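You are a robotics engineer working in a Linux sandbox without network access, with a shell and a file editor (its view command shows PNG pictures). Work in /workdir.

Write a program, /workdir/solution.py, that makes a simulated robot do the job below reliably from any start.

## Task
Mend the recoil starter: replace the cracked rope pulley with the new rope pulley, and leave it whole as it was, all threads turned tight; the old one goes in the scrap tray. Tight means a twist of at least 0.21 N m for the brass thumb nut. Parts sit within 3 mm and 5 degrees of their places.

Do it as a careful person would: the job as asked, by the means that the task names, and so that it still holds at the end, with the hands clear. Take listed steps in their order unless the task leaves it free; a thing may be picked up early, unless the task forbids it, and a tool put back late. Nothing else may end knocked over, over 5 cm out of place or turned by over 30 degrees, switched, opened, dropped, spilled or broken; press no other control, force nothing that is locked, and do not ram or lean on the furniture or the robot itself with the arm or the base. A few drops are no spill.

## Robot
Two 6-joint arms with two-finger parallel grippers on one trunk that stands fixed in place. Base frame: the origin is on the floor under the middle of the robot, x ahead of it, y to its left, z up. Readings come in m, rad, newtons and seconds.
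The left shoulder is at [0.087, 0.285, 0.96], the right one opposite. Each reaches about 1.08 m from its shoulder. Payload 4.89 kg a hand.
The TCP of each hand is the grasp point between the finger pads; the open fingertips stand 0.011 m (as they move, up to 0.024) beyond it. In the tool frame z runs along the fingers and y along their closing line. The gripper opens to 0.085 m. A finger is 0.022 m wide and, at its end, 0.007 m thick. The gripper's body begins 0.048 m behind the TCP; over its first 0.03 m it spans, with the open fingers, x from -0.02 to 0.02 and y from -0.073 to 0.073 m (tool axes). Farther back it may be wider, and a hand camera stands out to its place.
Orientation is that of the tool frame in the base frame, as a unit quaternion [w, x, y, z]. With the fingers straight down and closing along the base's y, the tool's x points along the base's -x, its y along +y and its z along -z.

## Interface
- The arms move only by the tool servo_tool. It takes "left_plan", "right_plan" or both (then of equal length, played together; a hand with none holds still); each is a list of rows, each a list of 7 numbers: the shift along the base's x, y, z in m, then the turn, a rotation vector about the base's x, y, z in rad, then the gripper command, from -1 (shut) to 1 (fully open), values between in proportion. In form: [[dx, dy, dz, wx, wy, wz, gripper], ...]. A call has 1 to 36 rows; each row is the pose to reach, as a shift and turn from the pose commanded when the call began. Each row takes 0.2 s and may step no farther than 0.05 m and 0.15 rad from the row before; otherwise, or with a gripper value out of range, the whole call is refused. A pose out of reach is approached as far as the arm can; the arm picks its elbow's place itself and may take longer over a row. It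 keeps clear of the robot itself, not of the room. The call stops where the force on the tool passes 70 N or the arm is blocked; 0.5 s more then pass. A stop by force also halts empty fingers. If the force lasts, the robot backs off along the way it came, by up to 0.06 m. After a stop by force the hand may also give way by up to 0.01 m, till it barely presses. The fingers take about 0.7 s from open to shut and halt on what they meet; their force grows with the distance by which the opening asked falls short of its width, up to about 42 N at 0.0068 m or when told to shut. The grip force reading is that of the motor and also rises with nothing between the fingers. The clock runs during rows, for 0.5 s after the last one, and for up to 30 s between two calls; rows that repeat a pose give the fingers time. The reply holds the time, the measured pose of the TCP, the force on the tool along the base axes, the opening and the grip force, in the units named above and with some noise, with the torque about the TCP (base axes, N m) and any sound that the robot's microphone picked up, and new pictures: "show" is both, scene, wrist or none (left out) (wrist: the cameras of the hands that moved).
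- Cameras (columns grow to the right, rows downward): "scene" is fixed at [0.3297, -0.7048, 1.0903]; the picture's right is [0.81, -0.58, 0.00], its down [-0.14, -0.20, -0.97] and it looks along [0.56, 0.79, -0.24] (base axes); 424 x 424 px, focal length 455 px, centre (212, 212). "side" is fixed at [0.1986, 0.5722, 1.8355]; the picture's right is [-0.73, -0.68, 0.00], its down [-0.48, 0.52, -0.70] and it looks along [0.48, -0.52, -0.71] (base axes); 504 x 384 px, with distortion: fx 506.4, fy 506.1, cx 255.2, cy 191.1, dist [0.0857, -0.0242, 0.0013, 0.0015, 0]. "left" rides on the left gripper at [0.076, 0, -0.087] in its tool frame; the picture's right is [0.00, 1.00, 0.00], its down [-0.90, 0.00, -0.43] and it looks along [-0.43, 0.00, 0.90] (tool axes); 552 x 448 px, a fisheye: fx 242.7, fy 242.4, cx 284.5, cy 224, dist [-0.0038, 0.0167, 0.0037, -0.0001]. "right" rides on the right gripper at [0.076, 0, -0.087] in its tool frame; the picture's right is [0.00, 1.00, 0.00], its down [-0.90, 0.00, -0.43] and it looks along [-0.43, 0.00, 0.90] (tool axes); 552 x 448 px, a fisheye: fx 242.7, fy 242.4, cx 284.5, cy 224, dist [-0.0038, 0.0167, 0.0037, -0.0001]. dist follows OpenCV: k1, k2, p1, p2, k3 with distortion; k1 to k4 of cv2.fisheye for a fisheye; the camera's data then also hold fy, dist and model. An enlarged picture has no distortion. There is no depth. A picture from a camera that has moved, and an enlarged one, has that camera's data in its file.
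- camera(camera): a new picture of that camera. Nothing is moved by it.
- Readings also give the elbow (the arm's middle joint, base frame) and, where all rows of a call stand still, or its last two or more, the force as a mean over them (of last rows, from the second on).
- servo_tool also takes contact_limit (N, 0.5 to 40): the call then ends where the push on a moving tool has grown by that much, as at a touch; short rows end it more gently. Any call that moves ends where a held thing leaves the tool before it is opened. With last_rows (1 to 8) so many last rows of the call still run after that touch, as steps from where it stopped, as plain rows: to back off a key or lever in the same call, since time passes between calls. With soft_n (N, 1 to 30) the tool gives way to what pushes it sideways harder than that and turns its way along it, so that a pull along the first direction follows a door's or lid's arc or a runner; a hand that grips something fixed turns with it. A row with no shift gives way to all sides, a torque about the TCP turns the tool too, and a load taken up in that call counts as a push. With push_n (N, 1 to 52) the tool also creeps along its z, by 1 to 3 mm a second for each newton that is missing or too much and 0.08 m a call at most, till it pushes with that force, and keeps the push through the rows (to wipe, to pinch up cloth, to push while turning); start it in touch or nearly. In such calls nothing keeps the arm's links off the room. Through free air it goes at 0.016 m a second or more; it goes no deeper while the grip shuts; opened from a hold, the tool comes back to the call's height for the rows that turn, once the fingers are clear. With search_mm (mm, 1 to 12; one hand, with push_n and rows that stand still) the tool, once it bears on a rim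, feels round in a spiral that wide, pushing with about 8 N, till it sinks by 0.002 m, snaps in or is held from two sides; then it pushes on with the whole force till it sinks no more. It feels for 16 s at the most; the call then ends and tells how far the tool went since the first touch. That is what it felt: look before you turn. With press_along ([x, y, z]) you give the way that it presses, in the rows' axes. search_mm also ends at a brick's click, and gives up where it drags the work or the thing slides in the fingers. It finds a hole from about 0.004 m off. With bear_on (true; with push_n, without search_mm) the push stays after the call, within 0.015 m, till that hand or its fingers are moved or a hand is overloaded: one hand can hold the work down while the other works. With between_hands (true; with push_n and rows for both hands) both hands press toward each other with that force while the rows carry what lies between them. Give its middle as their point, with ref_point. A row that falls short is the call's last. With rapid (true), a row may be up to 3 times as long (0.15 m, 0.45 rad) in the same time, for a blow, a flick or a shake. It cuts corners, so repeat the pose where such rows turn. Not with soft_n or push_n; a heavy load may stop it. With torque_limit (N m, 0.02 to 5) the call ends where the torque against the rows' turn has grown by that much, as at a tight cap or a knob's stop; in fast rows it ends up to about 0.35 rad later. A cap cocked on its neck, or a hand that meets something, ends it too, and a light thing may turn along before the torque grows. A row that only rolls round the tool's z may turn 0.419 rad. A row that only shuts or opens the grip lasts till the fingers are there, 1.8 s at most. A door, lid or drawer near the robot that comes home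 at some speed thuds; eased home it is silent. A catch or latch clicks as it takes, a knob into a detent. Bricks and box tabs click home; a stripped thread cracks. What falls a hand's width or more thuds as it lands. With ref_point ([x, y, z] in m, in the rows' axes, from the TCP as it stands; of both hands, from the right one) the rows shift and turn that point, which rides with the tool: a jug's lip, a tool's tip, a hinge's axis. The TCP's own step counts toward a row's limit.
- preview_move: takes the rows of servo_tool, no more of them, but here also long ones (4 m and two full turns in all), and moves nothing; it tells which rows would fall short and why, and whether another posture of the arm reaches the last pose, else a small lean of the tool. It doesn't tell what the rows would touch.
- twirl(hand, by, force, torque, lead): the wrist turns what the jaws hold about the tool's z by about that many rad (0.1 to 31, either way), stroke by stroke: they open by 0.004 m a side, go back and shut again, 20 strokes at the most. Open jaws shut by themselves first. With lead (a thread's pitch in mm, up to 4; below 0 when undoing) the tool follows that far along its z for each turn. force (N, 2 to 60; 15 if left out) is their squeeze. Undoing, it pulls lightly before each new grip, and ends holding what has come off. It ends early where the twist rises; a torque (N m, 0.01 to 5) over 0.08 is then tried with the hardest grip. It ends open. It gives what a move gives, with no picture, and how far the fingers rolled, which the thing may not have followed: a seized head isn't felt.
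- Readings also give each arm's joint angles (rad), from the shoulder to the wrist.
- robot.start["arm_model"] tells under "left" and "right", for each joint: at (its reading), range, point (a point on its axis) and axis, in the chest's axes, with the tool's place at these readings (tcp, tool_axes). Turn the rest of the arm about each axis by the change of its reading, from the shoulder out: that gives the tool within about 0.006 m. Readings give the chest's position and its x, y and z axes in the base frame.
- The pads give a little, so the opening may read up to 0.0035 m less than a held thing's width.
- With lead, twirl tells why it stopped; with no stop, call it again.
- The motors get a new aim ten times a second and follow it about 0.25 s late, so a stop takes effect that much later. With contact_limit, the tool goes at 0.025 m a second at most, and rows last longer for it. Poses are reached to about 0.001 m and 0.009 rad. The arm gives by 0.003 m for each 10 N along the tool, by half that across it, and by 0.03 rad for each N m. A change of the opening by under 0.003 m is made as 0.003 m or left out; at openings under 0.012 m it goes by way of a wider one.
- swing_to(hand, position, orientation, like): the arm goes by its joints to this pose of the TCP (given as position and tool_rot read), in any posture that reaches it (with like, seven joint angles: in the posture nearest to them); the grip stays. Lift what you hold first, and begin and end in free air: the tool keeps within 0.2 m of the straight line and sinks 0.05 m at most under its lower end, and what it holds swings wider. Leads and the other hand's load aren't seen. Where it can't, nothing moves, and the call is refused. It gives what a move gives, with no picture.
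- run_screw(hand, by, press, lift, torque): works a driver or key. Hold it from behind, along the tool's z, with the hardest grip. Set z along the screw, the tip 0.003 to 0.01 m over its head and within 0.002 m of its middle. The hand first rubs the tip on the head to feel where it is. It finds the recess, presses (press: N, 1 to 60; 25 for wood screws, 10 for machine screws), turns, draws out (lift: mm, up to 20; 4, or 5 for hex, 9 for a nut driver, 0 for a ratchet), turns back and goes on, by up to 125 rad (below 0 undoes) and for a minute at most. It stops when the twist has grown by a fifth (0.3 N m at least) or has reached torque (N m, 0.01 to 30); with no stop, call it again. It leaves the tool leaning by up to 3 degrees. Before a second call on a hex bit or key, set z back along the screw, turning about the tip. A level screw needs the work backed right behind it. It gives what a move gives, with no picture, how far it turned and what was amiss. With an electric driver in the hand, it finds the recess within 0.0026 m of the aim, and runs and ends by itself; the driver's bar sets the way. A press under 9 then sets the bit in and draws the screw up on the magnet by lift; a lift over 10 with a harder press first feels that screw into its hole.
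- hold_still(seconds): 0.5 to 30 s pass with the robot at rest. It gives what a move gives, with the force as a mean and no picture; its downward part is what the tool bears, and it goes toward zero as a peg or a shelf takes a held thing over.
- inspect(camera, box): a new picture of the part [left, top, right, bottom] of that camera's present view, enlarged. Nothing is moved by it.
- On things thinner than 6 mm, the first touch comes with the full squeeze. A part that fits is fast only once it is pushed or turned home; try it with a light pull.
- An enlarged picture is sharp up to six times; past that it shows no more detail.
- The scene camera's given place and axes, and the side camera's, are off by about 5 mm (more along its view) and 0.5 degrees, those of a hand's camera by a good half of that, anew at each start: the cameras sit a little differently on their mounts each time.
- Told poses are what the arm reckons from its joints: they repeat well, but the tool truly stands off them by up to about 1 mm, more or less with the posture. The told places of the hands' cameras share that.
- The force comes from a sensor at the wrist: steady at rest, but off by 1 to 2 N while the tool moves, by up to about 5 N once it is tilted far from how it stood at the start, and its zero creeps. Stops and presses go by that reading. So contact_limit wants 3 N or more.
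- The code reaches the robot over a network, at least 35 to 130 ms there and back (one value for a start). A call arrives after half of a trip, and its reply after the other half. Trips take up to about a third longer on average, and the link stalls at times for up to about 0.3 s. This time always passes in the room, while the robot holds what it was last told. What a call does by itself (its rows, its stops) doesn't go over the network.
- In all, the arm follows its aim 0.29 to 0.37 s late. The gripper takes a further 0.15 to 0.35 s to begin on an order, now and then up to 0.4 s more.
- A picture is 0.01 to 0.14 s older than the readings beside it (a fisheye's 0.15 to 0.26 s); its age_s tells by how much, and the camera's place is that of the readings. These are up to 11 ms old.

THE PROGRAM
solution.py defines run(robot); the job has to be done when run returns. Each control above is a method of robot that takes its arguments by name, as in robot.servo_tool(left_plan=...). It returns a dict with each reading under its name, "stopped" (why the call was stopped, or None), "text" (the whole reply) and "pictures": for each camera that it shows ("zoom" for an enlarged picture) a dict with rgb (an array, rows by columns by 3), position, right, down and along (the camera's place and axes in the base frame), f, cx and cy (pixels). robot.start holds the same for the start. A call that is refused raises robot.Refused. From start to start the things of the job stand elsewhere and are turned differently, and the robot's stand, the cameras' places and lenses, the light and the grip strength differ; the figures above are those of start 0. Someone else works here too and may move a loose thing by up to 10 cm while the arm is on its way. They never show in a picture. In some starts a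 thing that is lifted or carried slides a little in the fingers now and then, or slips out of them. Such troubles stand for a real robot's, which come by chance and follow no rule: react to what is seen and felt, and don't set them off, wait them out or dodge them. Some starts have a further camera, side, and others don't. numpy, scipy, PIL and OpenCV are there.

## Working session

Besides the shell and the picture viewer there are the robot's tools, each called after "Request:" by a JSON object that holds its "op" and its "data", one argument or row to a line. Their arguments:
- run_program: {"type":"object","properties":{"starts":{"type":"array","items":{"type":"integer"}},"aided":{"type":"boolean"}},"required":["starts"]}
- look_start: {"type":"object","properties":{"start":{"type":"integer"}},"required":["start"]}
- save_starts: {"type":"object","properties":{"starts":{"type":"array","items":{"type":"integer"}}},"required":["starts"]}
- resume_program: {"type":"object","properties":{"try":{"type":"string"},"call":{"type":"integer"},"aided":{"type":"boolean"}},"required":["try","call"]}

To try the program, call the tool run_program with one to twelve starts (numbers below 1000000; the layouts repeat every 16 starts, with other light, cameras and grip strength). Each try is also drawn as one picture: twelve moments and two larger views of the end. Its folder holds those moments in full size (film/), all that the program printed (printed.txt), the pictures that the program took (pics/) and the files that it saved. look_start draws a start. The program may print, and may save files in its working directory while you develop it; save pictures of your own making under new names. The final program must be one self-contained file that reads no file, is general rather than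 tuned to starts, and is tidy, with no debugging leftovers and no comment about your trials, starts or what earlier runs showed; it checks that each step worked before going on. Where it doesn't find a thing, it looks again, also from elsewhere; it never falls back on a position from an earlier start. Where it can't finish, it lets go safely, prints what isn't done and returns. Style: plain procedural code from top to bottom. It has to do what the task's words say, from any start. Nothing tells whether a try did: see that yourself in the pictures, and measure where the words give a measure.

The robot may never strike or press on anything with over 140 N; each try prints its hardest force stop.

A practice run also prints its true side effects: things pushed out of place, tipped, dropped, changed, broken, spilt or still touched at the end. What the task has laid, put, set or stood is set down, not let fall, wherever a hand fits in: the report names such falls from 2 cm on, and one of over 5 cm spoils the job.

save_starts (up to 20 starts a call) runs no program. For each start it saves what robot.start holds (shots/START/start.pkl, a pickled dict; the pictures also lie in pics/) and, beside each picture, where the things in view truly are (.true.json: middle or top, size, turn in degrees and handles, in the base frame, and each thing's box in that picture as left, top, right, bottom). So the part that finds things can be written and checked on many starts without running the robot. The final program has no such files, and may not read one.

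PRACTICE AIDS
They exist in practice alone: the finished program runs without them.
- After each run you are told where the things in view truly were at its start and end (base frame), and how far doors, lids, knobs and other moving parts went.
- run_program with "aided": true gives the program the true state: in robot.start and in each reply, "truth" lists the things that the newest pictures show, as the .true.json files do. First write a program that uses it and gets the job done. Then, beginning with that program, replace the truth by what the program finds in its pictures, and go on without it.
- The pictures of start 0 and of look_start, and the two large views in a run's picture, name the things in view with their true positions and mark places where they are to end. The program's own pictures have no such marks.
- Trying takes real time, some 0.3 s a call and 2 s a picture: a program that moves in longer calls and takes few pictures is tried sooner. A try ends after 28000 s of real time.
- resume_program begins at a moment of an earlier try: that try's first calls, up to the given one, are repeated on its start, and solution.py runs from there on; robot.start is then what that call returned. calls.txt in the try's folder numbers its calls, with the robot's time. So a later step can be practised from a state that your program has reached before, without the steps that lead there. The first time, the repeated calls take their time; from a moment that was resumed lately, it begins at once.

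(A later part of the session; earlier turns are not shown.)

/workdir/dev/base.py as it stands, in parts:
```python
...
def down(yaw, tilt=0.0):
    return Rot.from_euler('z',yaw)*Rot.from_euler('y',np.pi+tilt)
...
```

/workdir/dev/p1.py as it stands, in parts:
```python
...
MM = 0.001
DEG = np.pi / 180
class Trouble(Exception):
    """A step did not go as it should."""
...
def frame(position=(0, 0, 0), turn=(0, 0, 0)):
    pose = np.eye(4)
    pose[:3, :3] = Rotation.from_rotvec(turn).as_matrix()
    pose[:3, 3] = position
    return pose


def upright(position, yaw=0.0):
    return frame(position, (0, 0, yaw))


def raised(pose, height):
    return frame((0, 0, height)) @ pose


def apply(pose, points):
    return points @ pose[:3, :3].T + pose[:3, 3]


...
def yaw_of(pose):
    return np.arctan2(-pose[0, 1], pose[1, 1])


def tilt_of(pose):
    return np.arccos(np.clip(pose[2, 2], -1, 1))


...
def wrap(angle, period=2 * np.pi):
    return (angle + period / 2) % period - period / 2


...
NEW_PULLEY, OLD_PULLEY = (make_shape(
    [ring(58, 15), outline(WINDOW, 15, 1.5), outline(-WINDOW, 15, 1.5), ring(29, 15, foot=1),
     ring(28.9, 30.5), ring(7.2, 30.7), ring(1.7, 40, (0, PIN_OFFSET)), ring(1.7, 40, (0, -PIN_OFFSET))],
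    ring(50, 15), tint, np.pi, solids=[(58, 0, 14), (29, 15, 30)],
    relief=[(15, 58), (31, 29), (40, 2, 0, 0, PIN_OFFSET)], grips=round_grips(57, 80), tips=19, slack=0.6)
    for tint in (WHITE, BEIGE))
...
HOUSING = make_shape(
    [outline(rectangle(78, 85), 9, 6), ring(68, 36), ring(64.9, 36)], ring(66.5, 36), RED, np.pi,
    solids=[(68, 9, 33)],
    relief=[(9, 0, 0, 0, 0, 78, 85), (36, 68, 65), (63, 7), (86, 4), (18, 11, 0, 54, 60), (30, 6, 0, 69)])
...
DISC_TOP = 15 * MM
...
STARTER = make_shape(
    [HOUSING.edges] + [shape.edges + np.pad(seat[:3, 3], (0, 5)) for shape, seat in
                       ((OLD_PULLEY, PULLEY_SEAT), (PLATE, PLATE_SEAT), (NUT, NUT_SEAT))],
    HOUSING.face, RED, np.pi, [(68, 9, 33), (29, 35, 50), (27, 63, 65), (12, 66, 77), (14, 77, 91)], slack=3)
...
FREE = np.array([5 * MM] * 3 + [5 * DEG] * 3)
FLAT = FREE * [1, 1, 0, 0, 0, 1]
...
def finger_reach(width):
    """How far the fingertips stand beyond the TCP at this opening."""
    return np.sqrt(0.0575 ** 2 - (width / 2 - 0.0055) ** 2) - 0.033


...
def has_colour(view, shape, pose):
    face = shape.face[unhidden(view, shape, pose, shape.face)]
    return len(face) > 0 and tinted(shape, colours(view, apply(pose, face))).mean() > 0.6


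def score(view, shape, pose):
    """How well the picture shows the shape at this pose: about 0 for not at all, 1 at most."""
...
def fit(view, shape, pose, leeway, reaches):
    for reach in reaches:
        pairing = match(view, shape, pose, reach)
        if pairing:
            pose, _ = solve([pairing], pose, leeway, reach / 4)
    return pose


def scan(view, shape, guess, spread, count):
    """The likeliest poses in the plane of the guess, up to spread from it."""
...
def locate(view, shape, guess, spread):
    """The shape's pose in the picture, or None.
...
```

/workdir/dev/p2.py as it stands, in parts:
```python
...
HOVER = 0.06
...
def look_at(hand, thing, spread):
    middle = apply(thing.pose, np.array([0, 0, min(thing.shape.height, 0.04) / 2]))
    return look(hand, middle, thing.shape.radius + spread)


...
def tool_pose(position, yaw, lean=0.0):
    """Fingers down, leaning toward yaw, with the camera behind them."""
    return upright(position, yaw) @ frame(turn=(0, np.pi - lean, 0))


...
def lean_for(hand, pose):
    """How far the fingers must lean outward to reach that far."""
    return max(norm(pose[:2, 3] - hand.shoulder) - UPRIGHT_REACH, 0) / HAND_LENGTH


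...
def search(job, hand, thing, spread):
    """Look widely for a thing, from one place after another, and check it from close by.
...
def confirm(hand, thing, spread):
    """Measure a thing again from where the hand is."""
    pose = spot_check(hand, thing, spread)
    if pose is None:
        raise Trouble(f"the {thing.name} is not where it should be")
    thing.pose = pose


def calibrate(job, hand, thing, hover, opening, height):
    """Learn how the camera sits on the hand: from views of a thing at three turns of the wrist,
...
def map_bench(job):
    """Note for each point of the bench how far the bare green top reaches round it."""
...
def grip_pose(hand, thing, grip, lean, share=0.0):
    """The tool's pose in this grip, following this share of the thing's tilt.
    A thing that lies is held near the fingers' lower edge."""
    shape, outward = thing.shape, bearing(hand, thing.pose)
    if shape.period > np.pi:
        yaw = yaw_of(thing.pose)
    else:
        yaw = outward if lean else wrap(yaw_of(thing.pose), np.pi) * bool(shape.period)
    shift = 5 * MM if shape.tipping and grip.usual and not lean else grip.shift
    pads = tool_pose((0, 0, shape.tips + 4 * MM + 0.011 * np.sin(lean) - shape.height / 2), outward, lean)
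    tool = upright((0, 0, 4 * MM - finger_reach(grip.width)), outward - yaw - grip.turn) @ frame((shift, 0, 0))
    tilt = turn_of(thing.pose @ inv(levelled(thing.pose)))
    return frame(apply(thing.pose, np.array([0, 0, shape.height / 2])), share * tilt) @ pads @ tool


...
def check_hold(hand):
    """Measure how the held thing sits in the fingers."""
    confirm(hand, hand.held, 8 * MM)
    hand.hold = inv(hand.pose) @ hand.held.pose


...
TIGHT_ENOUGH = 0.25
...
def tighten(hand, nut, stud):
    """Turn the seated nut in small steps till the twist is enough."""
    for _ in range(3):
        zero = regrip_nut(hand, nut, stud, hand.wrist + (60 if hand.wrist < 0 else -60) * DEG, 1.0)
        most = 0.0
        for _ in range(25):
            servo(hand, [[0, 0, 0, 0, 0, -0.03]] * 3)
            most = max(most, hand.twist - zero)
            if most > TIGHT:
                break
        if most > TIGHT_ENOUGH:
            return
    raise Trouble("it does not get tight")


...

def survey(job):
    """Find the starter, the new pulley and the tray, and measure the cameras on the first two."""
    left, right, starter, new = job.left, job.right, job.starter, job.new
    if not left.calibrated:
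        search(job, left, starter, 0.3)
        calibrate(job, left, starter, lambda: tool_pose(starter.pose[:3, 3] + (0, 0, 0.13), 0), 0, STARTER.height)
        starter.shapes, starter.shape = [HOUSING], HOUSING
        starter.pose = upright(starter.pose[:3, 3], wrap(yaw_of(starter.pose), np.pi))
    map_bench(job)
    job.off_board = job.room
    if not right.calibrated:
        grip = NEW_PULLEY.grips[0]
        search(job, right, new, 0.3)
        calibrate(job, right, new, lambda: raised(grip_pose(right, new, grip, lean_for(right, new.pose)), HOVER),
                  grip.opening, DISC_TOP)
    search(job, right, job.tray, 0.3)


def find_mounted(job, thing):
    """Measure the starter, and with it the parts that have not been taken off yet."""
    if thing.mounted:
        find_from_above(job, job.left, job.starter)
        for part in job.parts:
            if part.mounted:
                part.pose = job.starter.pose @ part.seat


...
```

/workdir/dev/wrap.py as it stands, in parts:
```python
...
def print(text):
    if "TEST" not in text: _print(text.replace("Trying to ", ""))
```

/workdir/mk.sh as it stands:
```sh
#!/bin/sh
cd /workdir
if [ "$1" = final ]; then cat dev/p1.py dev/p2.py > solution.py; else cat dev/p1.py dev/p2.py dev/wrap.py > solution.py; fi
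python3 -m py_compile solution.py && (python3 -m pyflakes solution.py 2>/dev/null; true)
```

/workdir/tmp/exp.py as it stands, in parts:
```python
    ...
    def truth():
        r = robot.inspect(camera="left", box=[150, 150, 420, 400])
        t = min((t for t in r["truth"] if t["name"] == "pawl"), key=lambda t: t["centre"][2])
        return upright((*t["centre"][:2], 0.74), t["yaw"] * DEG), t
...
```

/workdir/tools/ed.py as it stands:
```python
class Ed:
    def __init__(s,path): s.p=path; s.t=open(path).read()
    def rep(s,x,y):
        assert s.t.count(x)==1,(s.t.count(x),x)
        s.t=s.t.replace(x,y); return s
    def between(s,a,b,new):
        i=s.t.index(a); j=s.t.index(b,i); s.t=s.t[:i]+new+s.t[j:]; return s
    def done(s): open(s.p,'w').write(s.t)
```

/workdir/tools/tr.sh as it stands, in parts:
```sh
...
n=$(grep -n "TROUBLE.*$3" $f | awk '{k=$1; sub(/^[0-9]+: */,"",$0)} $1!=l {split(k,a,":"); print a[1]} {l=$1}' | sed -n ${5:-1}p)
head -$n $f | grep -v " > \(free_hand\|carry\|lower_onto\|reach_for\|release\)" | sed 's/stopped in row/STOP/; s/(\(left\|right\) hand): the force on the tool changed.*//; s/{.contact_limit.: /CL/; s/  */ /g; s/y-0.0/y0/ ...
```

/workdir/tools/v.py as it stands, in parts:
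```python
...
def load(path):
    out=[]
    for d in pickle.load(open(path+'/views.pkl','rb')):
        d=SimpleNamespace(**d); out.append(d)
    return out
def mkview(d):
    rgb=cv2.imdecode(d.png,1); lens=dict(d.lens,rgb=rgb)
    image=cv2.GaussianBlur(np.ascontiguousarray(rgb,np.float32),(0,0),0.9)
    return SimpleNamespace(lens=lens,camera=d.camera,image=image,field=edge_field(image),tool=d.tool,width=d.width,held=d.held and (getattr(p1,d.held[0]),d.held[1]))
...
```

View /tmp/v.png

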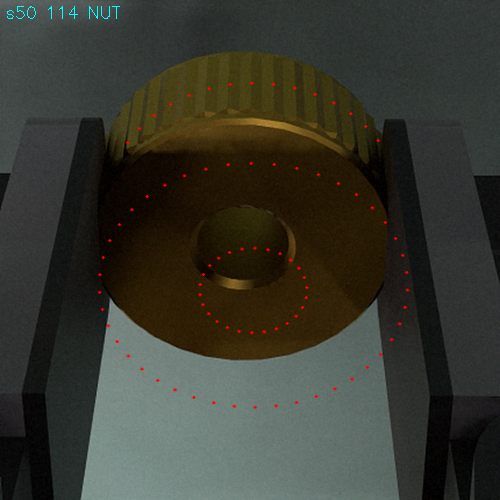

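```bash
cd /workdir && export OMP_NUM_THREADS=1 && cat > /tmp/t.py <<'E'
import sys; sys.path[:0]=['dev','tools']
from v import *
from p1 import *
D=load('runs/037_start50')
for d in D:
    if d.n in (114,116,118):
        v=mkview(d); sh=getattr(p1,d.shape)
        for dz in (0,-2,-4,-6,-8):
            g=raised(d.guess,dz*MM)
            p=locate(v,sh,g,8*MM)
            st=scan(v,sh,g,8*MM,1)
            f=fit(v,sh,fit(v,sh,st[0],FLAT,(10,)),FREE,(10,6,4,2))
            print(d.n,dz,None if p is None else (np.round(p[:3,3]*1000,1),round(score(v,sh,p),2),round(tilt_of(p)/DEG,1)),'scan',np.round(st[0][:3,3]*1000,1),'free',np.round(f[:3,3]*1000,1),round(score(v,sh,f),2),has_colour(v,sh,f))
E
python3 /tmp/t.py; cat tools/v.py | head -40
```

```text
114 0 None scan [858.8 451.  763.2] free [860.3 450.7 761.6] 0.34 True
114 -2 None scan [860.8 451.1 761.2] free [861.7 450.7 760. ] 0.43 True
114 -4 (array([864.5, 450.7, 757.2]), 0.7, np.float64(0.2)) scan [862.1 451.4 759.2] free [864.4 450.6 757.2] 0.67 True
114 -6 (array([864.5, 450.7, 757.2]), 0.71, np.float64(0.2)) scan [864.6 450.7 757.2] free [864.3 450.6 757.4] 0.7 True
114 -8 (array([864.5, 450.6, 757.3]), 0.68, np.float64(0.2)) scan [866.6 450.8 755.2] free [864.4 450.6 757.3] 0.68 True
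116 0 None scan [858.2 451.7 762.9] free [860.1 451.5 761. ] 0.27 True
116 -2 None scan [860.2 451.8 760.9] free [861.1 451.5 759.8] 0.39 True
116 -4 (array([863.8, 451.4, 757.1]), 0.69, np.float64(0.2)) scan [861.4 451.4 758.9] free [863.5 451.4 757.3] 0.65 True
116 -6 (array([863.9, 451.5, 756.9]), 0.65, np.float64(0.2)) scan [864.  451.4 756.9] free [863.6 451.4 757.3] 0.68 True
116 -8 (array([863.7, 451.4, 757.2]), 0.7, np.float64(0.2)) scan [866.  451.5 754.9] free [863.6 451.4 757.2] 0.69 True
118 0 None scan [858.1 451.7 762.9] free [859.9 451.4 761.1] 0.34 True
118 -2 None scan [860.1 451.8 760.9] free [860.9 451.4 760. ] 0.42 True
118 -4 (array([863.8, 451.4, 757.1]), 0.71, np.float64(0.2)) scan [861.3 451.4 758.9] free [863.5 451.3 757.3] 0.71 True
118 -6 (array([863.9, 451.4, 756.9]), 0.68, np.float64(0.2)) scan [864.5 451.2 756.9] free [863.5 451.3 757.3] 0.69 True
118 -8 (array([863.8, 451.4, 757.2]), 0.71, np.float64(0.2)) scan [865.9 451.5 754.9] free [863.6 451.3 757.2] 0.7 True
import sys; sys.path[:0]=['dev','tools']
from t import *
import p1
def load(path):
    out=[]
    for d in pickle.load(open(path+'/views.pkl','rb')):
        d=SimpleNamespace(**d); out.append(d)
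    return out
def mkview(d):
    rgb=cv2.imdecode(d.png,1); lens=dict(d.lens,rgb=rgb)
    image=cv2.GaussianBlur(np.ascontiguousarray(rgb,np.float32),(0,0),0.9)
    return SimpleNamespace(lens=lens,camera=d.camera,image=image,field=edge_field(image),tool=d.tool,width=d.width,held=d.held and (getattr(p1,d.held[0]),d.held[1]))
def sheet(ims,cols,size,path):
    ims=[cv2.resize(i,(size,int(size*i.shape[0]/i.shape[1])),interpolation=cv2.INTER_AREA) for i in ims]
    ims=[np.pad(i,((0,max(size-i.shape[0],0)),(0,0),(0,0)))[:size] for i in ims]
    while len(ims)%cols: ims.append(np.zeros_like(ims[0]))
    cv2.imwrite(path,np.vstack([np.hstack(ims[i:i+cols]) for i in range(0,len(ims),cols)]))
def tp(t): return None if not t else '(%.0f %.0f %.0f y%.0f t%.0f)'%(t['centre'][0]*1000,t['centre'][1]*1000,t['foot_top_z'][0]*1000,t['yaw'],t['tilt'])
if __name__=='__main__':
    D=load(sys.argv[1]); ns=set(map(int,sys.argv[2].split(','))); ims=[]
    for d in D:
        if d.n in ns:
            v=mkview(d); sh=getattr(p1,d.shape); s=500/v.image.shape[1]
            im=draw(v,sh,d.pose if d.pose is not None else d.guess,s,col=(0,255,0) if d.pose is not None else (0,0,255))
            cv2.putText(im,'%d %s'%(d.n,d.shape),(5,18),0,0.55,(255,255,0),1); ims.append(im)
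            print(d.n,d.shape,v.image.shape,show(d.pose),tp(d.truth))
    sheet(ims,min(len(ims),3),500,'/tmp/v.png')
```

```bash
cd /workdir && export OMP_NUM_THREADS=1 && cat > /tmp/t.py <<'E'
import sys,glob,time; sys.path[:0]=['dev','tools']
from v import *
from p1 import *
n=0;t0=time.time()
for path in sorted(glob.glob('runs/037_start*')):
  for d in load(path):
    if d.held and d.held[0]==d.shape and not getattr(d,'wide',0):
        v=mkview(d); sh=getattr(p1,d.shape)
        ps=[locate(v,sh,raised(d.guess,-dz*MM),8*MM) for dz in (0,5,10)]
        sc=[0 if p is None else score(v,sh,p) for p in ps]
        n+=1
        if sc[0]<0.6 or max(sc[1:])>sc[0]+0.04:
            print(path[-2:],d.n,d.shape,np.round(sc,2),[None if p is None else round((p[2,3]-d.guess[2,3])*1000,1) for p in ps],d.truth and round((d.truth['foot_top_z'][0]-d.guess[2,3])*1000,1),flush=True)
print(n,time.time()-t0)
E
timeout 560 python3 /tmp/t.py
```

```text
44 115 NUT [0.6 0.  0. ] [np.float64(0.0), None, None] 1.3
45 135 PLATE [0.7 0.7 0.7] [np.float64(-0.0), np.float64(-0.5), np.float64(-0.7)] -0.6
46 391 NUT [0.7 0.8 0.7] [np.float64(0.0), np.float64(1.0), np.float64(0.2)] 1.3
50 114 NUT [0.  0.7 0.7] [None, np.float64(-5.0), np.float64(-6.0)] -5.2
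50 116 NUT [0.  0.7 0.7] [None, np.float64(-5.0), np.float64(-5.7)] -4.9
50 118 NUT [0.  0.7 0.7] [None, np.float64(-5.0), np.float64(-5.7)] -4.9
50 314 PAWL [0.8 0.9 0.5] [np.float64(0.0), np.float64(-0.6), np.float64(-8.8)] 2.2
138 142.6285045146942
```

```bash
cd /workdir && cat > /tmp/e.py <<'E'
import sys; sys.path[:0]=['tools']
from ed import Ed
e=Ed('dev/p2.py')
e.rep('''    """Measure how the held thing sits in the fingers."""
    confirm(hand, hand.held, 8 * MM)
    hand.hold = inv(hand.pose) @ hand.held.pose
''','''    """Measure how the held thing sits in the fingers, where it may have slid down."""
    thing, ways = hand.held, []
    view = look_at(hand, thing, 8 * MM)
    for slide, doubt in ((0, 0), (5 * MM, 0.1), (10 * MM, 0.1)):
        pose = locate(view, thing.shape, raised(thing.pose, -slide), 8 * MM)
        if pose is not None:
            ways.append((score(view, thing.shape, pose) - doubt, pose))
    if not ways:
        raise Trouble("it cannot be made out in the fingers")
    _, thing.pose = max(ways, key=lambda way: way[0])
    hand.hold = inv(hand.pose) @ thing.pose
''')
e.done()
E
python3 /tmp/e.py; ls runs/037_start44; cat tools/sum.sh; awk 'length>110{print FILENAME": "FNR": "length}' dev/p1.py dev/p2.py
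```

```text
calls.txt
film
film.png
log.txt
pics
printed.txt
solution.py
views.pkl
#!/bin/sh
# summary of a run: troubles, sounds, weak or missing fits
for d in runs/$1_start*; do echo "== $d $(tail -1 $d/log.txt | cut -c1-11)"; grep "TROUBLE\|sound\|heard\|-> None\|Error" $d/log.txt | awk '{k=$1" "$3} k!=l {print} {l=k}' | sed 's/  */ /g' | cut -c1-${2:-170} | head -${3:-12}; done
dev/p2.py: 374: 111
dev/p2.py: 717: 114
dev/p2.py: 725: 113
```

```bash
cd /workdir && grep -n "persist" runs/037_start44/log.txt | tail -8; grep "locate \(PAWL\|NEW_PULLEY\|PLATE\|HOUSING\|NUT\)" runs/037_start44/log.txt | tail -42 | sed 's/ guess ([^)]*)//; s/  */ /g' | cut -c1-140
```

```text
225:183  335.6 > persist  lay the cracked pulley in the tray 
256:207  374.4 > persist  fit the new pulley 
321:258  472.9 > persist  fit the near pawl  near pawl
351:281  508.0 > persist  fit the far pawl  far pawl
383:306  548.1 > persist  fit the friction plate 
419:335  587.6 > persist  fit and tighten the thumb nut 
495:396  710.3 > persist  withdraw 
498:398  716.6 > persist  withdraw 
219 401.8 locate NEW_PULLEY -> (774.4 -293.2 745.4 y3.1 t0.0) s0.90 true (775 -293 746 y93 t0)
223 407.7 locate NEW_PULLEY -> (774.3 -292.9 745.4 y3.1 t0.0) s0.87 true (775 -293 746 y93 t0)
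228 416.1 locate NEW_PULLEY -> (679.8 -197.3 778.0 y0.3 t0.2) s0.85 true (680 -198 778 y90 t0)
234 425.4 locate NEW_PULLEY -> (679.6 -197.7 739.6 y-0.2 t0.0) s0.86 true (680 -198 740 y90 t0)
238 434.6 locate HOUSING -> (855.5 140.8 745.6 y0.3 t0.0) s0.94 true (855 140 746 y-90 t0)
240 438.4 locate NEW_PULLEY -> (680.3 -197.6 739.6 y-0.2 t0.0) s0.85 true (680 -198 740 y90 t0)
244 444.3 locate NEW_PULLEY -> (680.5 -197.4 739.6 y-0.2 t0.0) s0.85 true (680 -198 740 y90 t0)
249 456.6 locate HOUSING -> (855.6 140.7 745.6 y0.5 t0.0) s0.88 true (855 140 746 y-90 t0)
250 456.6 locate NEW_PULLEY -> (854.9 141.1 839.7 y0.3 t0.1) s0.81 true (855 141 840 y90 t0)
258 472.9 locate NEW_PULLEY -> (855.8 140.8 765.6 y0.7 t0.0) s0.80 true (855 140 766 y91 t0)
260 474.5 locate HOUSING -> (855.6 140.7 745.6 y0.3 t0.0) s0.94 true (855 140 746 y-90 t0)
262 477.2 locate PAWL -> (743.5 298.7 739.6 y-89.9 t0.0) s0.89 true (743 298 740 y-90 t0)
266 484.2 locate PAWL -> (743.1 298.7 739.6 y-89.7 t0.0) s0.76 true (743 298 740 y-90 t0)
271 494.3 locate HOUSING -> (855.3 140.8 745.6 y0.1 t0.0) s0.90 true (855 140 746 y-90 t0)
272 494.3 locate NEW_PULLEY -> (855.6 140.8 765.6 y0.7 t0.0) s0.65 true (855 140 766 y91 t0)
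273 494.3 locate PAWL -> (845.5 155.2 839.5 y-151.9 t0.4) s0.86 true (845 155 840 y-152 t0)
281 508.0 locate PAWL -> (846.0 154.6 796.6 y-151.1 t0.0) s0.92 true (846 154 797 y-151 t0)
284 512.5 locate HOUSING -> (855.6 140.7 745.6 y0.2 t0.0) s0.91 true (855 140 746 y-90 t0)
286 515.4 locate PAWL -> (779.4 362.6 739.6 y-90.2 t0.0) s0.90 true (779 362 740 y-90 t0)
290 521.5 locate PAWL -> (779.9 362.6 739.6 y-90.0 t0.0) s0.74 true (779 362 740 y-90 t0)
296 534.7 locate HOUSING -> (855.2 141.0 745.6 y0.1 t0.0) s0.90 true (855 140 746 y-90 t0)
297 534.7 locate NEW_PULLEY -> (855.6 140.9 765.6 y0.7 t0.0) s0.69 true (855 140 766 y91 t0)
298 534.7 locate PAWL -> (864.8 126.9 839.7 y27.7 t0.3) s0.83 true (865 126 840 y28 t0)
306 548.1 locate PAWL -> (865.4 126.7 796.6 y28.9 t0.0) s0.91 true (865 126 797 y29 t0)
310 553.2 locate HOUSING -> (855.6 140.7 745.6 y0.3 t0.0) s0.91 true (855 140 746 y-90 t0)
311 553.2 locate PAWL -> (846.3 154.5 796.6 y-150.9 t0.0) s0.86 true (846 154 797 y-151 t0)
312 553.2 locate NEW_PULLEY -> (856.0 140.7 765.6 y0.8 t0.0) s0.81 true (856 140 766 y91 t0)
314 555.8 locate HOUSING -> (855.6 140.7 745.6 y0.3 t0.0) s0.91 true (855 140 746 y-90 t0)
315 555.8 locate PAWL -> (865.9 126.6 796.6 y28.8 t0.0) s0.88 true (865 126 797 y29 t0)
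316 555.8 locate NEW_PULLEY -> (856.1 140.7 765.6 y0.9 t0.0) s0.80 true (856 140 766 y91 t0)
318 558.2 locate HOUSING -> (855.7 140.6 745.6 y0.3 t0.0) s0.91 true (855 140 746 y-90 t0)
320 561.0 locate PLATE -> (883.6 314.0 739.6 y0.3 t0.0) s0.80 true (883 313 740 y-90 t0)
324 567.6 locate PLATE -> (883.6 314.1 739.6 y0.3 t0.0) s0.67 true (883 313 740 y-90 t0)
329 577.6 locate HOUSING -> (855.6 141.0 745.6 y0.3 t0.0) s0.94 true (855 140 746 y-90 t0)
330 577.6 locate PLATE -> (855.6 141.3 839.3 y0.3 t0.0) s0.74 true (855 141 840 y-90 t0)
335 587.6 locate PLATE -> (855.8 140.2 808.6 y0.3 t0.0) s0.79 true (855 140 809 y-90 t0)
337 589.3 locate HOUSING -> (855.5 140.8 745.6 y0.3 t0.0) s0.90 true (855 140 746 y-90 t0)
339 592.1 locate NUT -> (815.1 302.3 739.6 y175.4 t0.0) s0.79 true (815 302 740 y-96 t0)
343 599.0 locate NUT -> (815.2 302.7 739.6 y175.4 t0.0) s0.74 true (815 302 740 y-96 t0)
348 609.0 locate HOUSING -> (855.6 140.9 745.6 y0.3 t0.0) s0.94 true (855 140 746 y-90 t0)
349 609.0 locate NUT -> (855.6 140.9 838.7 y175.4 t0.0) s0.69 true (855 140 839 y-96 t0)
396 710.3 locate NUT -> (855.4 141.0 822.6 y-4.7 t0.0) s0.73 true (855 140 823 y18 t0)
```

```bash
cd /workdir && cat > /tmp/e.py <<'E'
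import sys; sys.path[:0]=['tools']
from ed import Ed
e=Ed('dev/p2.py')
e.rep('''    tool = upright((0, 0, 4 * MM - finger_reach(grip.width)), outward - yaw - grip.turn) @ frame((shift, 0, 0))
''','''    tool = upright((0, 0, 4 * MM - finger_reach(grip.width)), outward - yaw - grip.turn)
''')
e.rep('''    return frame(apply(thing.pose, np.array([0, 0, shape.height / 2])), share * tilt) @ pads @ tool
''','''    middle = apply(thing.pose, np.array([0, 0, shape.height / 2]))
    return frame(middle, share * tilt) @ pads @ tool @ frame((shift, 0, 0))
''')
e.between('''def survey(job):''','''def find_mounted(''','''def survey(job):
    """Find the starter, the new pulley and the tray, and measure the cameras on the first two."""
    left, right, starter, new = job.left, job.right, job.starter, job.new
    grip = NEW_PULLEY.grips[0]

    def over_starter():
        return tool_pose(starter.pose[:3, 3] + (0, 0, 0.13), 0)

    def over_new_pulley():
        return raised(grip_pose(right, new, grip, lean_for(right, new.pose)), HOVER)

    if not left.calibrated:
        search(job, left, starter, 0.3)
        calibrate(job, left, starter, over_starter, 0, STARTER.height)
        starter.shapes, starter.shape = [HOUSING], HOUSING
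        starter.pose = upright(starter.pose[:3, 3], wrap(yaw_of(starter.pose), np.pi))
    map_bench(job)
    job.off_board = job.room
    if not right.calibrated:
        search(job, right, new, 0.3)
        calibrate(job, right, new, over_new_pulley, grip.opening, DISC_TOP)
    search(job, right, job.tray, 0.3)


''')
e.done()
E
cat tools/ed.py; python3 /tmp/e.py; grep -n -A28 "^def survey" dev/p2.py; ./mk.sh
```

```text
class Ed:
    def __init__(s,path): s.p=path; s.t=open(path).read()
    def rep(s,x,y):
        assert s.t.count(x)==1,(s.t.count(x),x)
        s.t=s.t.replace(x,y); return s
    def between(s,a,b,new):
        i=s.t.index(a); j=s.t.index(b,i); s.t=s.t[:i]+new+s.t[j:]; return s
    def done(s): open(s.p,'w').write(s.t)
713:def survey(job):
714-    """Find the starter, the new pulley and the tray, and measure the cameras on the first two."""
715-    left, right, starter, new = job.left, job.right, job.starter, job.new
716-    grip = NEW_PULLEY.grips[0]
717-
718-    def over_starter():
719-        return tool_pose(starter.pose[:3, 3] + (0, 0, 0.13), 0)
720-
721-    def over_new_pulley():
722-        return raised(grip_pose(right, new, grip, lean_for(right, new.pose)), HOVER)
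723-
724-    if not left.calibrated:
725-        search(job, left, starter, 0.3)
726-        calibrate(job, left, starter, over_starter, 0, STARTER.height)
727-        starter.shapes, starter.shape = [HOUSING], HOUSING
728-        starter.pose = upright(starter.pose[:3, 3], wrap(yaw_of(starter.pose), np.pi))
729-    map_bench(job)
730-    job.off_board = job.room
731-    if not right.calibrated:
732-        search(job, right, new, 0.3)
733-        calibrate(job, right, new, over_new_pulley, grip.opening, DISC_TOP)
734-    search(job, right, job.tray, 0.3)
735-
736-
737-def find_mounted(job, thing):
738-    """Measure the starter, and with it the parts that have not been taken off yet."""
739-    if thing.mounted:
740-        find_from_above(job, job.left, job.starter)
741-        for part in job.parts:
```

Request:
{"op": "run_program", "data": {
  "starts": [50],
  "aided": true
}}

```text
start 50: the program ran to its end; ended at 733 s after 404 calls; force stops 0; side effects: none; picture: runs/038_start50/film.png
truly, at the start (base frame, m): new rope pulley middle [0.979, -0.174, 0.766], turned 176.0 degrees; pawl middle [0.896, 0.304, 0.802], turned -152.0 degrees; friction plate middle [0.905, 0.29, 0.816], turned -90.0 degrees; brass thumb nut middle [0.905, 0.29, 0.83], turned -90.0 degrees; cracked rope pulley middle [0.905, 0.29, 0.786], turned -90.0 degrees; scrap top [0.862, 0.081, 0.75], turned -19.0 degrees; starter housing middle [0.905, 0.29, 0.789], turned -90.0 degrees
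truly, at the end (base frame, m): new rope pulley middle [0.904, 0.289, 0.786], turned 90.0 degrees; pawl middle [0.913, 0.275, 0.802], turned 28.0 degrees; pawl middle [0.895, 0.303, 0.802], turned -152.0 degrees; friction plate middle [0.904, 0.289, 0.816], turned -91.0 degrees; brass thumb nut middle [0.905, 0.289, 0.83], turned 41.0 degrees; cracked rope pulley middle [0.863, 0.08, 0.77], turned -90.0 degrees; scrap top [0.862, 0.08, 0.75], turned -19.0 degrees
The starter is mended.
```

```bash
cd /workdir && cat > /tmp/e.py <<'E'
import sys; sys.path[:0]=['tools']
from ed import Ed
e=Ed('dev/p2.py')
e.rep('''        if most > TIGHT_ENOUGH:
            return
''','''        if most > TIGHT_ENOUGH:
            print(f"The thumb nut is tightened to {most:.2f} N m.")
            return
''')
e.done()
E
python3 /tmp/e.py; cp dev/p1.py dev/p1_v6.py; cp dev/p2.py dev/p2_v6.py; ./mk.sh final; wc -l solution.py; tail -5 solution.py; grep -n "open(\|truth\|pickle" solution.py
```

```text
1364 solution.py
    while steps and persist(job, *steps[0]):
        steps.pop(0)
    for hand in (job.left, job.right):
        persist(job, "withdraw", lambda job: withdraw(hand))
    print("Not done: " + "; ".join(step[0] for step in steps) if steps else "The starter is mended.")
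```

Request:
{"op": "run_program", "data": {
  "starts": [200,201,202,203,204,205,206,207,208,209,210,211]
}}

```text
start 200: the program ran to its end; ended at 706 s after 409 calls; force stops 0; side effects: none; picture: runs/039_start200/film.png
truly, at the start (base frame, m): new rope pulley middle [0.784, -0.172, 0.766], turned 136.0 degrees; pawl middle [0.864, 0.226, 0.802], turned 28.0 degrees; friction plate middle [0.855, 0.24, 0.816], turned -90.0 degrees; brass thumb nut middle [0.855, 0.24, 0.83], turned -90.0 degrees; cracked rope pulley middle [0.855, 0.24, 0.786], turned -90.0 degrees; scrap top [0.779, 0.031, 0.75], turned -147.0 degrees; scrap tray middle [0.779, 0.031, 0.759], turned -147.0 degrees; starter housing middle [0.855, 0.24, 0.789], turned -90.0 degrees
truly, at the end (base frame, m): new rope pulley middle [0.856, 0.238, 0.786], turned 90.0 degrees; pawl middle [0.865, 0.224, 0.802], turned 29.0 degrees; pawl middle [0.847, 0.252, 0.802], turned -151.0 degrees; friction plate middle [0.856, 0.238, 0.816], turned -90.0 degrees; brass thumb nut middle [0.856, 0.239, 0.83], turned 34.0 degrees; cracked rope pulley middle [0.779, 0.028, 0.77], turned -90.0 degrees; scrap top [0.779, 0.03, 0.75], turned -147.0 degrees
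The thumb nut is tightened to 0.48 N m.
The starter is mended.

start 201: the program ran to its end; ended at 726 s after 407 calls; force stops 0; side effects: none; picture: runs/039_start201/film.png
truly, at the start (base frame, m): new rope pulley middle [0.82, -0.293, 0.766], turned -119.0 degrees; pawl middle [0.846, 0.154, 0.802], turned -152.0 degrees; friction plate middle [0.855, 0.14, 0.816], turned -90.0 degrees; brass thumb nut middle [0.855, 0.14, 0.83], turned -90.0 degrees; cracked rope pulley middle [0.855, 0.14, 0.786], turned -90.0 degrees; scrap top [0.779, -0.093, 0.75], turned -99.0 degrees; scrap tray middle [0.779, -0.093, 0.759], turned -99.0 degrees; starter housing middle [0.855, 0.14, 0.789], turned -90.0 degrees
truly, at the end (base frame, m): new rope pulley middle [0.856, 0.138, 0.786], turned -90.0 degrees; pawl middle [0.866, 0.124, 0.802], turned 26.0 degrees; pawl middle [0.846, 0.153, 0.802], turned -152.0 degrees; friction plate middle [0.856, 0.138, 0.816], turned -91.0 degrees; brass thumb nut middle [0.856, 0.139, 0.83], turned 34.0 degrees; cracked rope pulley middle [0.781, -0.095, 0.77], turned -90.0 degrees; scrap top [0.779, -0.094, 0.75], turned -99.0 degrees
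The thumb nut is tightened to 0.35 N m.
The starter is mended.

start 202: the program ran to its end; ended at 736 s after 406 calls; force stops 0; side effects: none; picture: runs/039_start202/film.png
truly, at the start (base frame, m): new rope pulley middle [0.801, -0.216, 0.766], turned 20.0 degrees; pawl middle [0.864, 0.176, 0.802], turned 28.0 degrees; friction plate middle [0.855, 0.19, 0.816], turned -90.0 degrees; brass thumb nut middle [0.855, 0.19, 0.83], turned -90.0 degrees; cracked rope pulley middle [0.855, 0.19, 0.786], turned -90.0 degrees; scrap top [0.865, -0.03, 0.75], turned -90.0 degrees; starter housing middle [0.855, 0.19, 0.789], turned -90.0 degrees
truly, at the end (base frame, m): new rope pulley middle [0.857, 0.189, 0.786], turned 90.0 degrees; pawl middle [0.866, 0.175, 0.802], turned 27.0 degrees; pawl middle [0.848, 0.203, 0.802], turned -151.0 degrees; friction plate middle [0.857, 0.189, 0.816], turned -90.0 degrees; brass thumb nut middle [0.856, 0.19, 0.83], turned 32.0 degrees; cracked rope pulley middle [0.864, -0.031, 0.77], turned -104.0 degrees; scrap top [0.866, -0.03, 0.75], turned -90.0 degrees
The thumb nut is tightened to 0.45 N m.
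The starter is mended.

start 203: the program ran to its end; ended at 809 s after 462 calls; force stops 0; side effects: none; picture: runs/039_start203/film.png
truly, at the start (base frame, m): new rope pulley middle [0.831, -0.273, 0.766], turned 120.0 degrees; friction plate middle [0.855, 0.19, 0.816], turned -90.0 degrees; brass thumb nut middle [0.855, 0.19, 0.83], turned -90.0 degrees; cracked rope pulley middle [0.855, 0.19, 0.786], turned -90.0 degrees; scrap top [0.825, -0.022, 0.75], turned 41.0 degrees; scrap tray middle [0.825, -0.022, 0.759], turned 41.0 degrees; starter board middle [0.855, -0.01, 0.743], turned -90.0 degrees
truly, at the end (base frame, m): new rope pulley middle [0.856, 0.19, 0.786], turned 91.0 degrees; pawl middle [0.866, 0.176, 0.802], turned 28.0 degrees; pawl middle [0.847, 0.204, 0.802], turned -151.0 degrees; friction plate middle [0.856, 0.19, 0.816], turned -90.0 degrees; brass thumb nut middle [0.856, 0.19, 0.83], turned 35.0 degrees; cracked rope pulley middle [0.825, -0.022, 0.77], turned -90.0 degrees; scrap top [0.825, -0.022, 0.75], turned 41.0 degrees
Trying to fit the new pulley: it slipped out of the fingers.
Trying to fit the new pulley: it slipped out of the fingers.
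Trying to fit the new pulley: it slipped out of the fingers.
The thumb nut is tightened to 0.36 N m.
The starter is mended.

start 204: the program ran to its end; ended at 725 s after 405 calls; force stops 0; side effects: none; picture: runs/039_start204/film.png
truly, at the start (base frame, m): new rope pulley middle [0.775, -0.293, 0.766], turned 93.0 degrees; pawl middle [0.864, 0.126, 0.802], turned 28.0 degrees; pawl middle [0.846, 0.154, 0.802], turned -152.0 degrees; friction plate middle [0.855, 0.14, 0.816], turned -90.0 degrees; brass thumb nut middle [0.855, 0.14, 0.83], turned -90.0 degrees; cracked rope pulley middle [0.855, 0.14, 0.786], turned -90.0 degrees; scrap top [0.816, -0.094, 0.75], turned -126.0 degrees; scrap tray middle [0.816, -0.094, 0.759], turned -126.0 degrees; starter housing middle [0.855, 0.14, 0.789], turned -90.0 degrees; starter board middle [0.855, -0.06, 0.743], turned -90.0 degrees
truly, at the end (base frame, m): new rope pulley middle [0.855, 0.139, 0.786], turned 91.0 degrees; pawl middle [0.865, 0.125, 0.802], turned 29.0 degrees; pawl middle [0.845, 0.154, 0.802], turned -152.0 degrees; friction plate middle [0.855, 0.139, 0.816], turned -91.0 degrees; brass thumb nut middle [0.855, 0.139, 0.83], turned 37.0 degrees; cracked rope pulley middle [0.816, -0.095, 0.77], turned -95.0 degrees; scrap top [0.816, -0.095, 0.75], turned -126.0 degrees
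The thumb nut is tightened to 0.35 N m.
The starter is mended.

start 205: the program ran to its end; ended at 725 s after 404 calls; force stops 0; side effects: none; picture: runs/039_start205/film.png
truly, at the start (base frame, m): new rope pulley middle [0.798, -0.243, 0.766], turned -92.0 degrees; pawl middle [0.864, 0.176, 0.802], turned 28.0 degrees; pawl middle [0.846, 0.204, 0.802], turned -152.0 degrees; friction plate middle [0.855, 0.19, 0.816], turned -90.0 degrees; brass thumb nut middle [0.855, 0.19, 0.83], turned -90.0 degrees; cracked rope pulley middle [0.855, 0.19, 0.786], turned -90.0 degrees; scrap top [0.866, -0.008, 0.75], turned 99.0 degrees; starter housing middle [0.855, 0.19, 0.789], turned -90.0 degrees; starter board middle [0.855, -0.01, 0.743], turned -90.0 degrees; scrap tray middle [0.866, -0.008, 0.759], turned 99.0 degrees
truly, at the end (base frame, m): new rope pulley middle [0.855, 0.189, 0.786], turned -89.0 degrees; pawl middle [0.865, 0.175, 0.802], turned 29.0 degrees; pawl middle [0.846, 0.203, 0.802], turned -151.0 degrees; friction plate middle [0.855, 0.189, 0.816], turned -90.0 degrees; brass thumb nut middle [0.855, 0.19, 0.83], turned 35.0 degrees; cracked rope pulley middle [0.865, -0.009, 0.77], turned -95.0 degrees; scrap top [0.866, -0.008, 0.75], turned 99.0 degrees
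The thumb nut is tightened to 0.34 N m.
The starter is mended.

start 206: the program ran to its end; ended at 982 s after 510 calls; force stops 0; side effects: none; picture: runs/039_start206/film.png
truly, at the start (base frame, m): new rope pulley middle [0.955, -0.165, 0.766], turned 108.0 degrees; pawl middle [0.914, 0.226, 0.802], turned 28.0 degrees; pawl middle [0.896, 0.254, 0.802], turned -152.0 degrees; friction plate middle [0.905, 0.24, 0.816], turned -90.0 degrees; brass thumb nut middle [0.905, 0.24, 0.83], turned -90.0 degrees; cracked rope pulley middle [0.905, 0.24, 0.786], turned -90.0 degrees; scrap top [0.849, 0.009, 0.75], turned -81.0 degrees; scrap tray middle [0.849, 0.009, 0.759], turned -81.0 degrees; starter housing middle [0.905, 0.24, 0.789], turned -90.0 degrees; starter board middle [0.905, 0.04, 0.743], turned -90.0 degrees
truly, at the end (base frame, m): new rope pulley middle [0.906, 0.24, 0.786], turned 91.0 degrees; pawl middle [0.915, 0.226, 0.802], turned 29.0 degrees; pawl middle [0.896, 0.254, 0.802], turned -152.0 degrees; friction plate middle [0.906, 0.239, 0.816], turned -90.0 degrees; brass thumb nut middle [0.906, 0.24, 0.83], turned 37.0 degrees; cracked rope pulley middle [0.848, 0.008, 0.77], turned -90.0 degrees; scrap top [0.849, 0.009, 0.75], turned -81.0 degrees
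Trying to take off the near pawl: it slipped out of the fingers.
The thumb nut is tightened to 0.34 N m.
The starter is mended.

start 207: the program ran to its end; ended at 776 s after 426 calls; force stops 0; side effects: none; picture: runs/039_start207/film.png
truly, at the start (base frame, m): new rope pulley middle [0.954, -0.298, 0.766], turned -72.0 degrees; pawl middle [0.914, 0.126, 0.802], turned 28.0 degrees; pawl middle [0.896, 0.154, 0.802], turned -152.0 degrees; friction plate middle [0.905, 0.14, 0.816], turned -90.0 degrees; brass thumb nut middle [0.905, 0.14, 0.83], turned -90.0 degrees; cracked rope pulley middle [0.905, 0.14, 0.786], turned -90.0 degrees; scrap top [0.969, -0.088, 0.75], turned 74.0 degrees; starter housing middle [0.905, 0.14, 0.789], turned -90.0 degrees
truly, at the end (base frame, m): new rope pulley middle [0.905, 0.14, 0.786], turned -89.0 degrees; pawl middle [0.914, 0.126, 0.802], turned 29.0 degrees; pawl middle [0.895, 0.154, 0.802], turned -152.0 degrees; friction plate middle [0.905, 0.139, 0.816], turned -90.0 degrees; brass thumb nut middle [0.905, 0.139, 0.83], turned 39.0 degrees; cracked rope pulley middle [0.967, -0.089, 0.77], turned -106.0 degrees; scrap top [0.969, -0.089, 0.75], turned 74.0 degrees
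The thumb nut is tightened to 0.38 N m.
The starter is mended.

start 208: the program ran to its end; ended at 748 s after 431 calls; force stops 0; side effects: none; picture: runs/039_start208/film.png
truly, at the start (base frame, m): new rope pulley middle [0.928, -0.298, 0.766], turned -67.0 degrees; pawl middle [0.864, 0.126, 0.802], turned 28.0 degrees; pawl middle [0.846, 0.154, 0.802], turned -152.0 degrees; friction plate middle [0.855, 0.14, 0.816], turned -90.0 degrees; brass thumb nut middle [0.855, 0.14, 0.83], turned -90.0 degrees; cracked rope pulley middle [0.855, 0.14, 0.786], turned -90.0 degrees; scrap top [0.806, -0.07, 0.75], turned 59.0 degrees; scrap tray middle [0.806, -0.07, 0.759], turned 59.0 degrees; starter board middle [0.855, -0.06, 0.743], turned -90.0 degrees
truly, at the end (base frame, m): new rope pulley middle [0.857, 0.141, 0.786], turned -90.0 degrees; pawl middle [0.867, 0.127, 0.802], turned 28.0 degrees; pawl middle [0.848, 0.155, 0.802], turned -151.0 degrees; friction plate middle [0.857, 0.14, 0.816], turned -85.0 degrees; brass thumb nut middle [0.856, 0.141, 0.83], turned 14.0 degrees; cracked rope pulley middle [0.808, -0.07, 0.77], turned -90.0 degrees; scrap top [0.807, -0.07, 0.75], turned 59.0 degrees
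Trying to fit the new pulley: it slipped out of the fingers.
The thumb nut is tightened to 0.39 N m.
The starter is mended.

start 209: the program ran to its end; ended at 805 s after 444 calls; force stops 0; side effects: none; picture: runs/039_start209/film.png
truly, at the start (base frame, m): new rope pulley middle [0.81, -0.281, 0.766], turned 106.0 degrees; pawl middle [0.864, 0.176, 0.802], turned 28.0 degrees; pawl middle [0.846, 0.204, 0.802], turned -152.0 degrees; friction plate middle [0.855, 0.19, 0.816], turned -90.0 degrees; brass thumb nut middle [0.855, 0.19, 0.83], turned -90.0 degrees; cracked rope pulley middle [0.855, 0.19, 0.786], turned -90.0 degrees; scrap top [0.895, -0.051, 0.75], turned 89.0 degrees; starter board middle [0.855, -0.01, 0.743], turned -90.0 degrees; scrap tray middle [0.895, -0.051, 0.759], turned 89.0 degrees
truly, at the end (base frame, m): new rope pulley middle [0.854, 0.191, 0.786], turned 91.0 degrees; pawl middle [0.864, 0.178, 0.802], turned 30.0 degrees; pawl middle [0.845, 0.205, 0.802], turned -152.0 degrees; friction plate middle [0.854, 0.191, 0.816], turned -90.0 degrees; brass thumb nut middle [0.854, 0.191, 0.83], turned 34.0 degrees; cracked rope pulley middle [0.891, -0.05, 0.77], turned -104.0 degrees; scrap top [0.894, -0.051, 0.75], turned 89.0 degrees
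Trying to fit the near pawl: it is no longer between the fingers.
The thumb nut is tightened to 0.37 N m.
The starter is mended.

start 210: the program ran to its end; ended at 747 s after 407 calls; force stops 0; side effects: none; picture: runs/039_start210/film.png
truly, at the start (base frame, m): new rope pulley middle [0.979, -0.174, 0.766], turned 176.0 degrees; pawl middle [0.914, 0.276, 0.802], turned 28.0 degrees; pawl middle [0.896, 0.304, 0.802], turned -152.0 degrees; friction plate middle [0.905, 0.29, 0.816], turned -90.0 degrees; brass thumb nut middle [0.905, 0.29, 0.83], turned -90.0 degrees; cracked rope pulley middle [0.905, 0.29, 0.786], turned -90.0 degrees; scrap top [0.862, 0.081, 0.75], turned -19.0 degrees; starter housing middle [0.905, 0.29, 0.789], turned -90.0 degrees
truly, at the end (base frame, m): new rope pulley middle [0.906, 0.289, 0.786], turned 91.0 degrees; pawl middle [0.916, 0.275, 0.802], turned 29.0 degrees; pawl middle [0.896, 0.303, 0.802], turned -151.0 degrees; friction plate middle [0.905, 0.29, 0.816], turned -90.0 degrees; brass thumb nut middle [0.905, 0.289, 0.83], turned 38.0 degrees; cracked rope pulley middle [0.864, 0.079, 0.77], turned -90.0 degrees; scrap top [0.862, 0.08, 0.75], turned -19.0 degrees
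The thumb nut is tightened to 0.36 N m.
The starter is mended.

start 211: the program ran to its end; ended at 712 s after 403 calls; force stops 0; side effects: none; picture: runs/039_start211/film.png
truly, at the start (base frame, m): new rope pulley middle [0.908, -0.258, 0.766], turned 51.0 degrees; pawl middle [0.864, 0.176, 0.802], turned 28.0 degrees; pawl middle [0.846, 0.204, 0.802], turned -152.0 degrees; friction plate middle [0.855, 0.19, 0.816], turned -90.0 degrees; brass thumb nut middle [0.855, 0.19, 0.83], turned -90.0 degrees; cracked rope pulley middle [0.855, 0.19, 0.786], turned -90.0 degrees; scrap top [0.913, -0.035, 0.75], turned 31.0 degrees; starter housing middle [0.855, 0.19, 0.789], turned -90.0 degrees
truly, at the end (base frame, m): new rope pulley middle [0.855, 0.19, 0.786], turned 90.0 degrees; pawl middle [0.865, 0.177, 0.802], turned 29.0 degrees; pawl middle [0.846, 0.204, 0.802], turned -152.0 degrees; friction plate middle [0.855, 0.19, 0.816], turned -89.0 degrees; brass thumb nut middle [0.855, 0.19, 0.83], turned 34.0 degrees; cracked rope pulley middle [0.913, -0.035, 0.77], turned -99.0 degrees; scrap top [0.913, -0.035, 0.75], turned 31.0 degrees
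The thumb nut is tightened to 0.34 N m.
The starter is mended.
```

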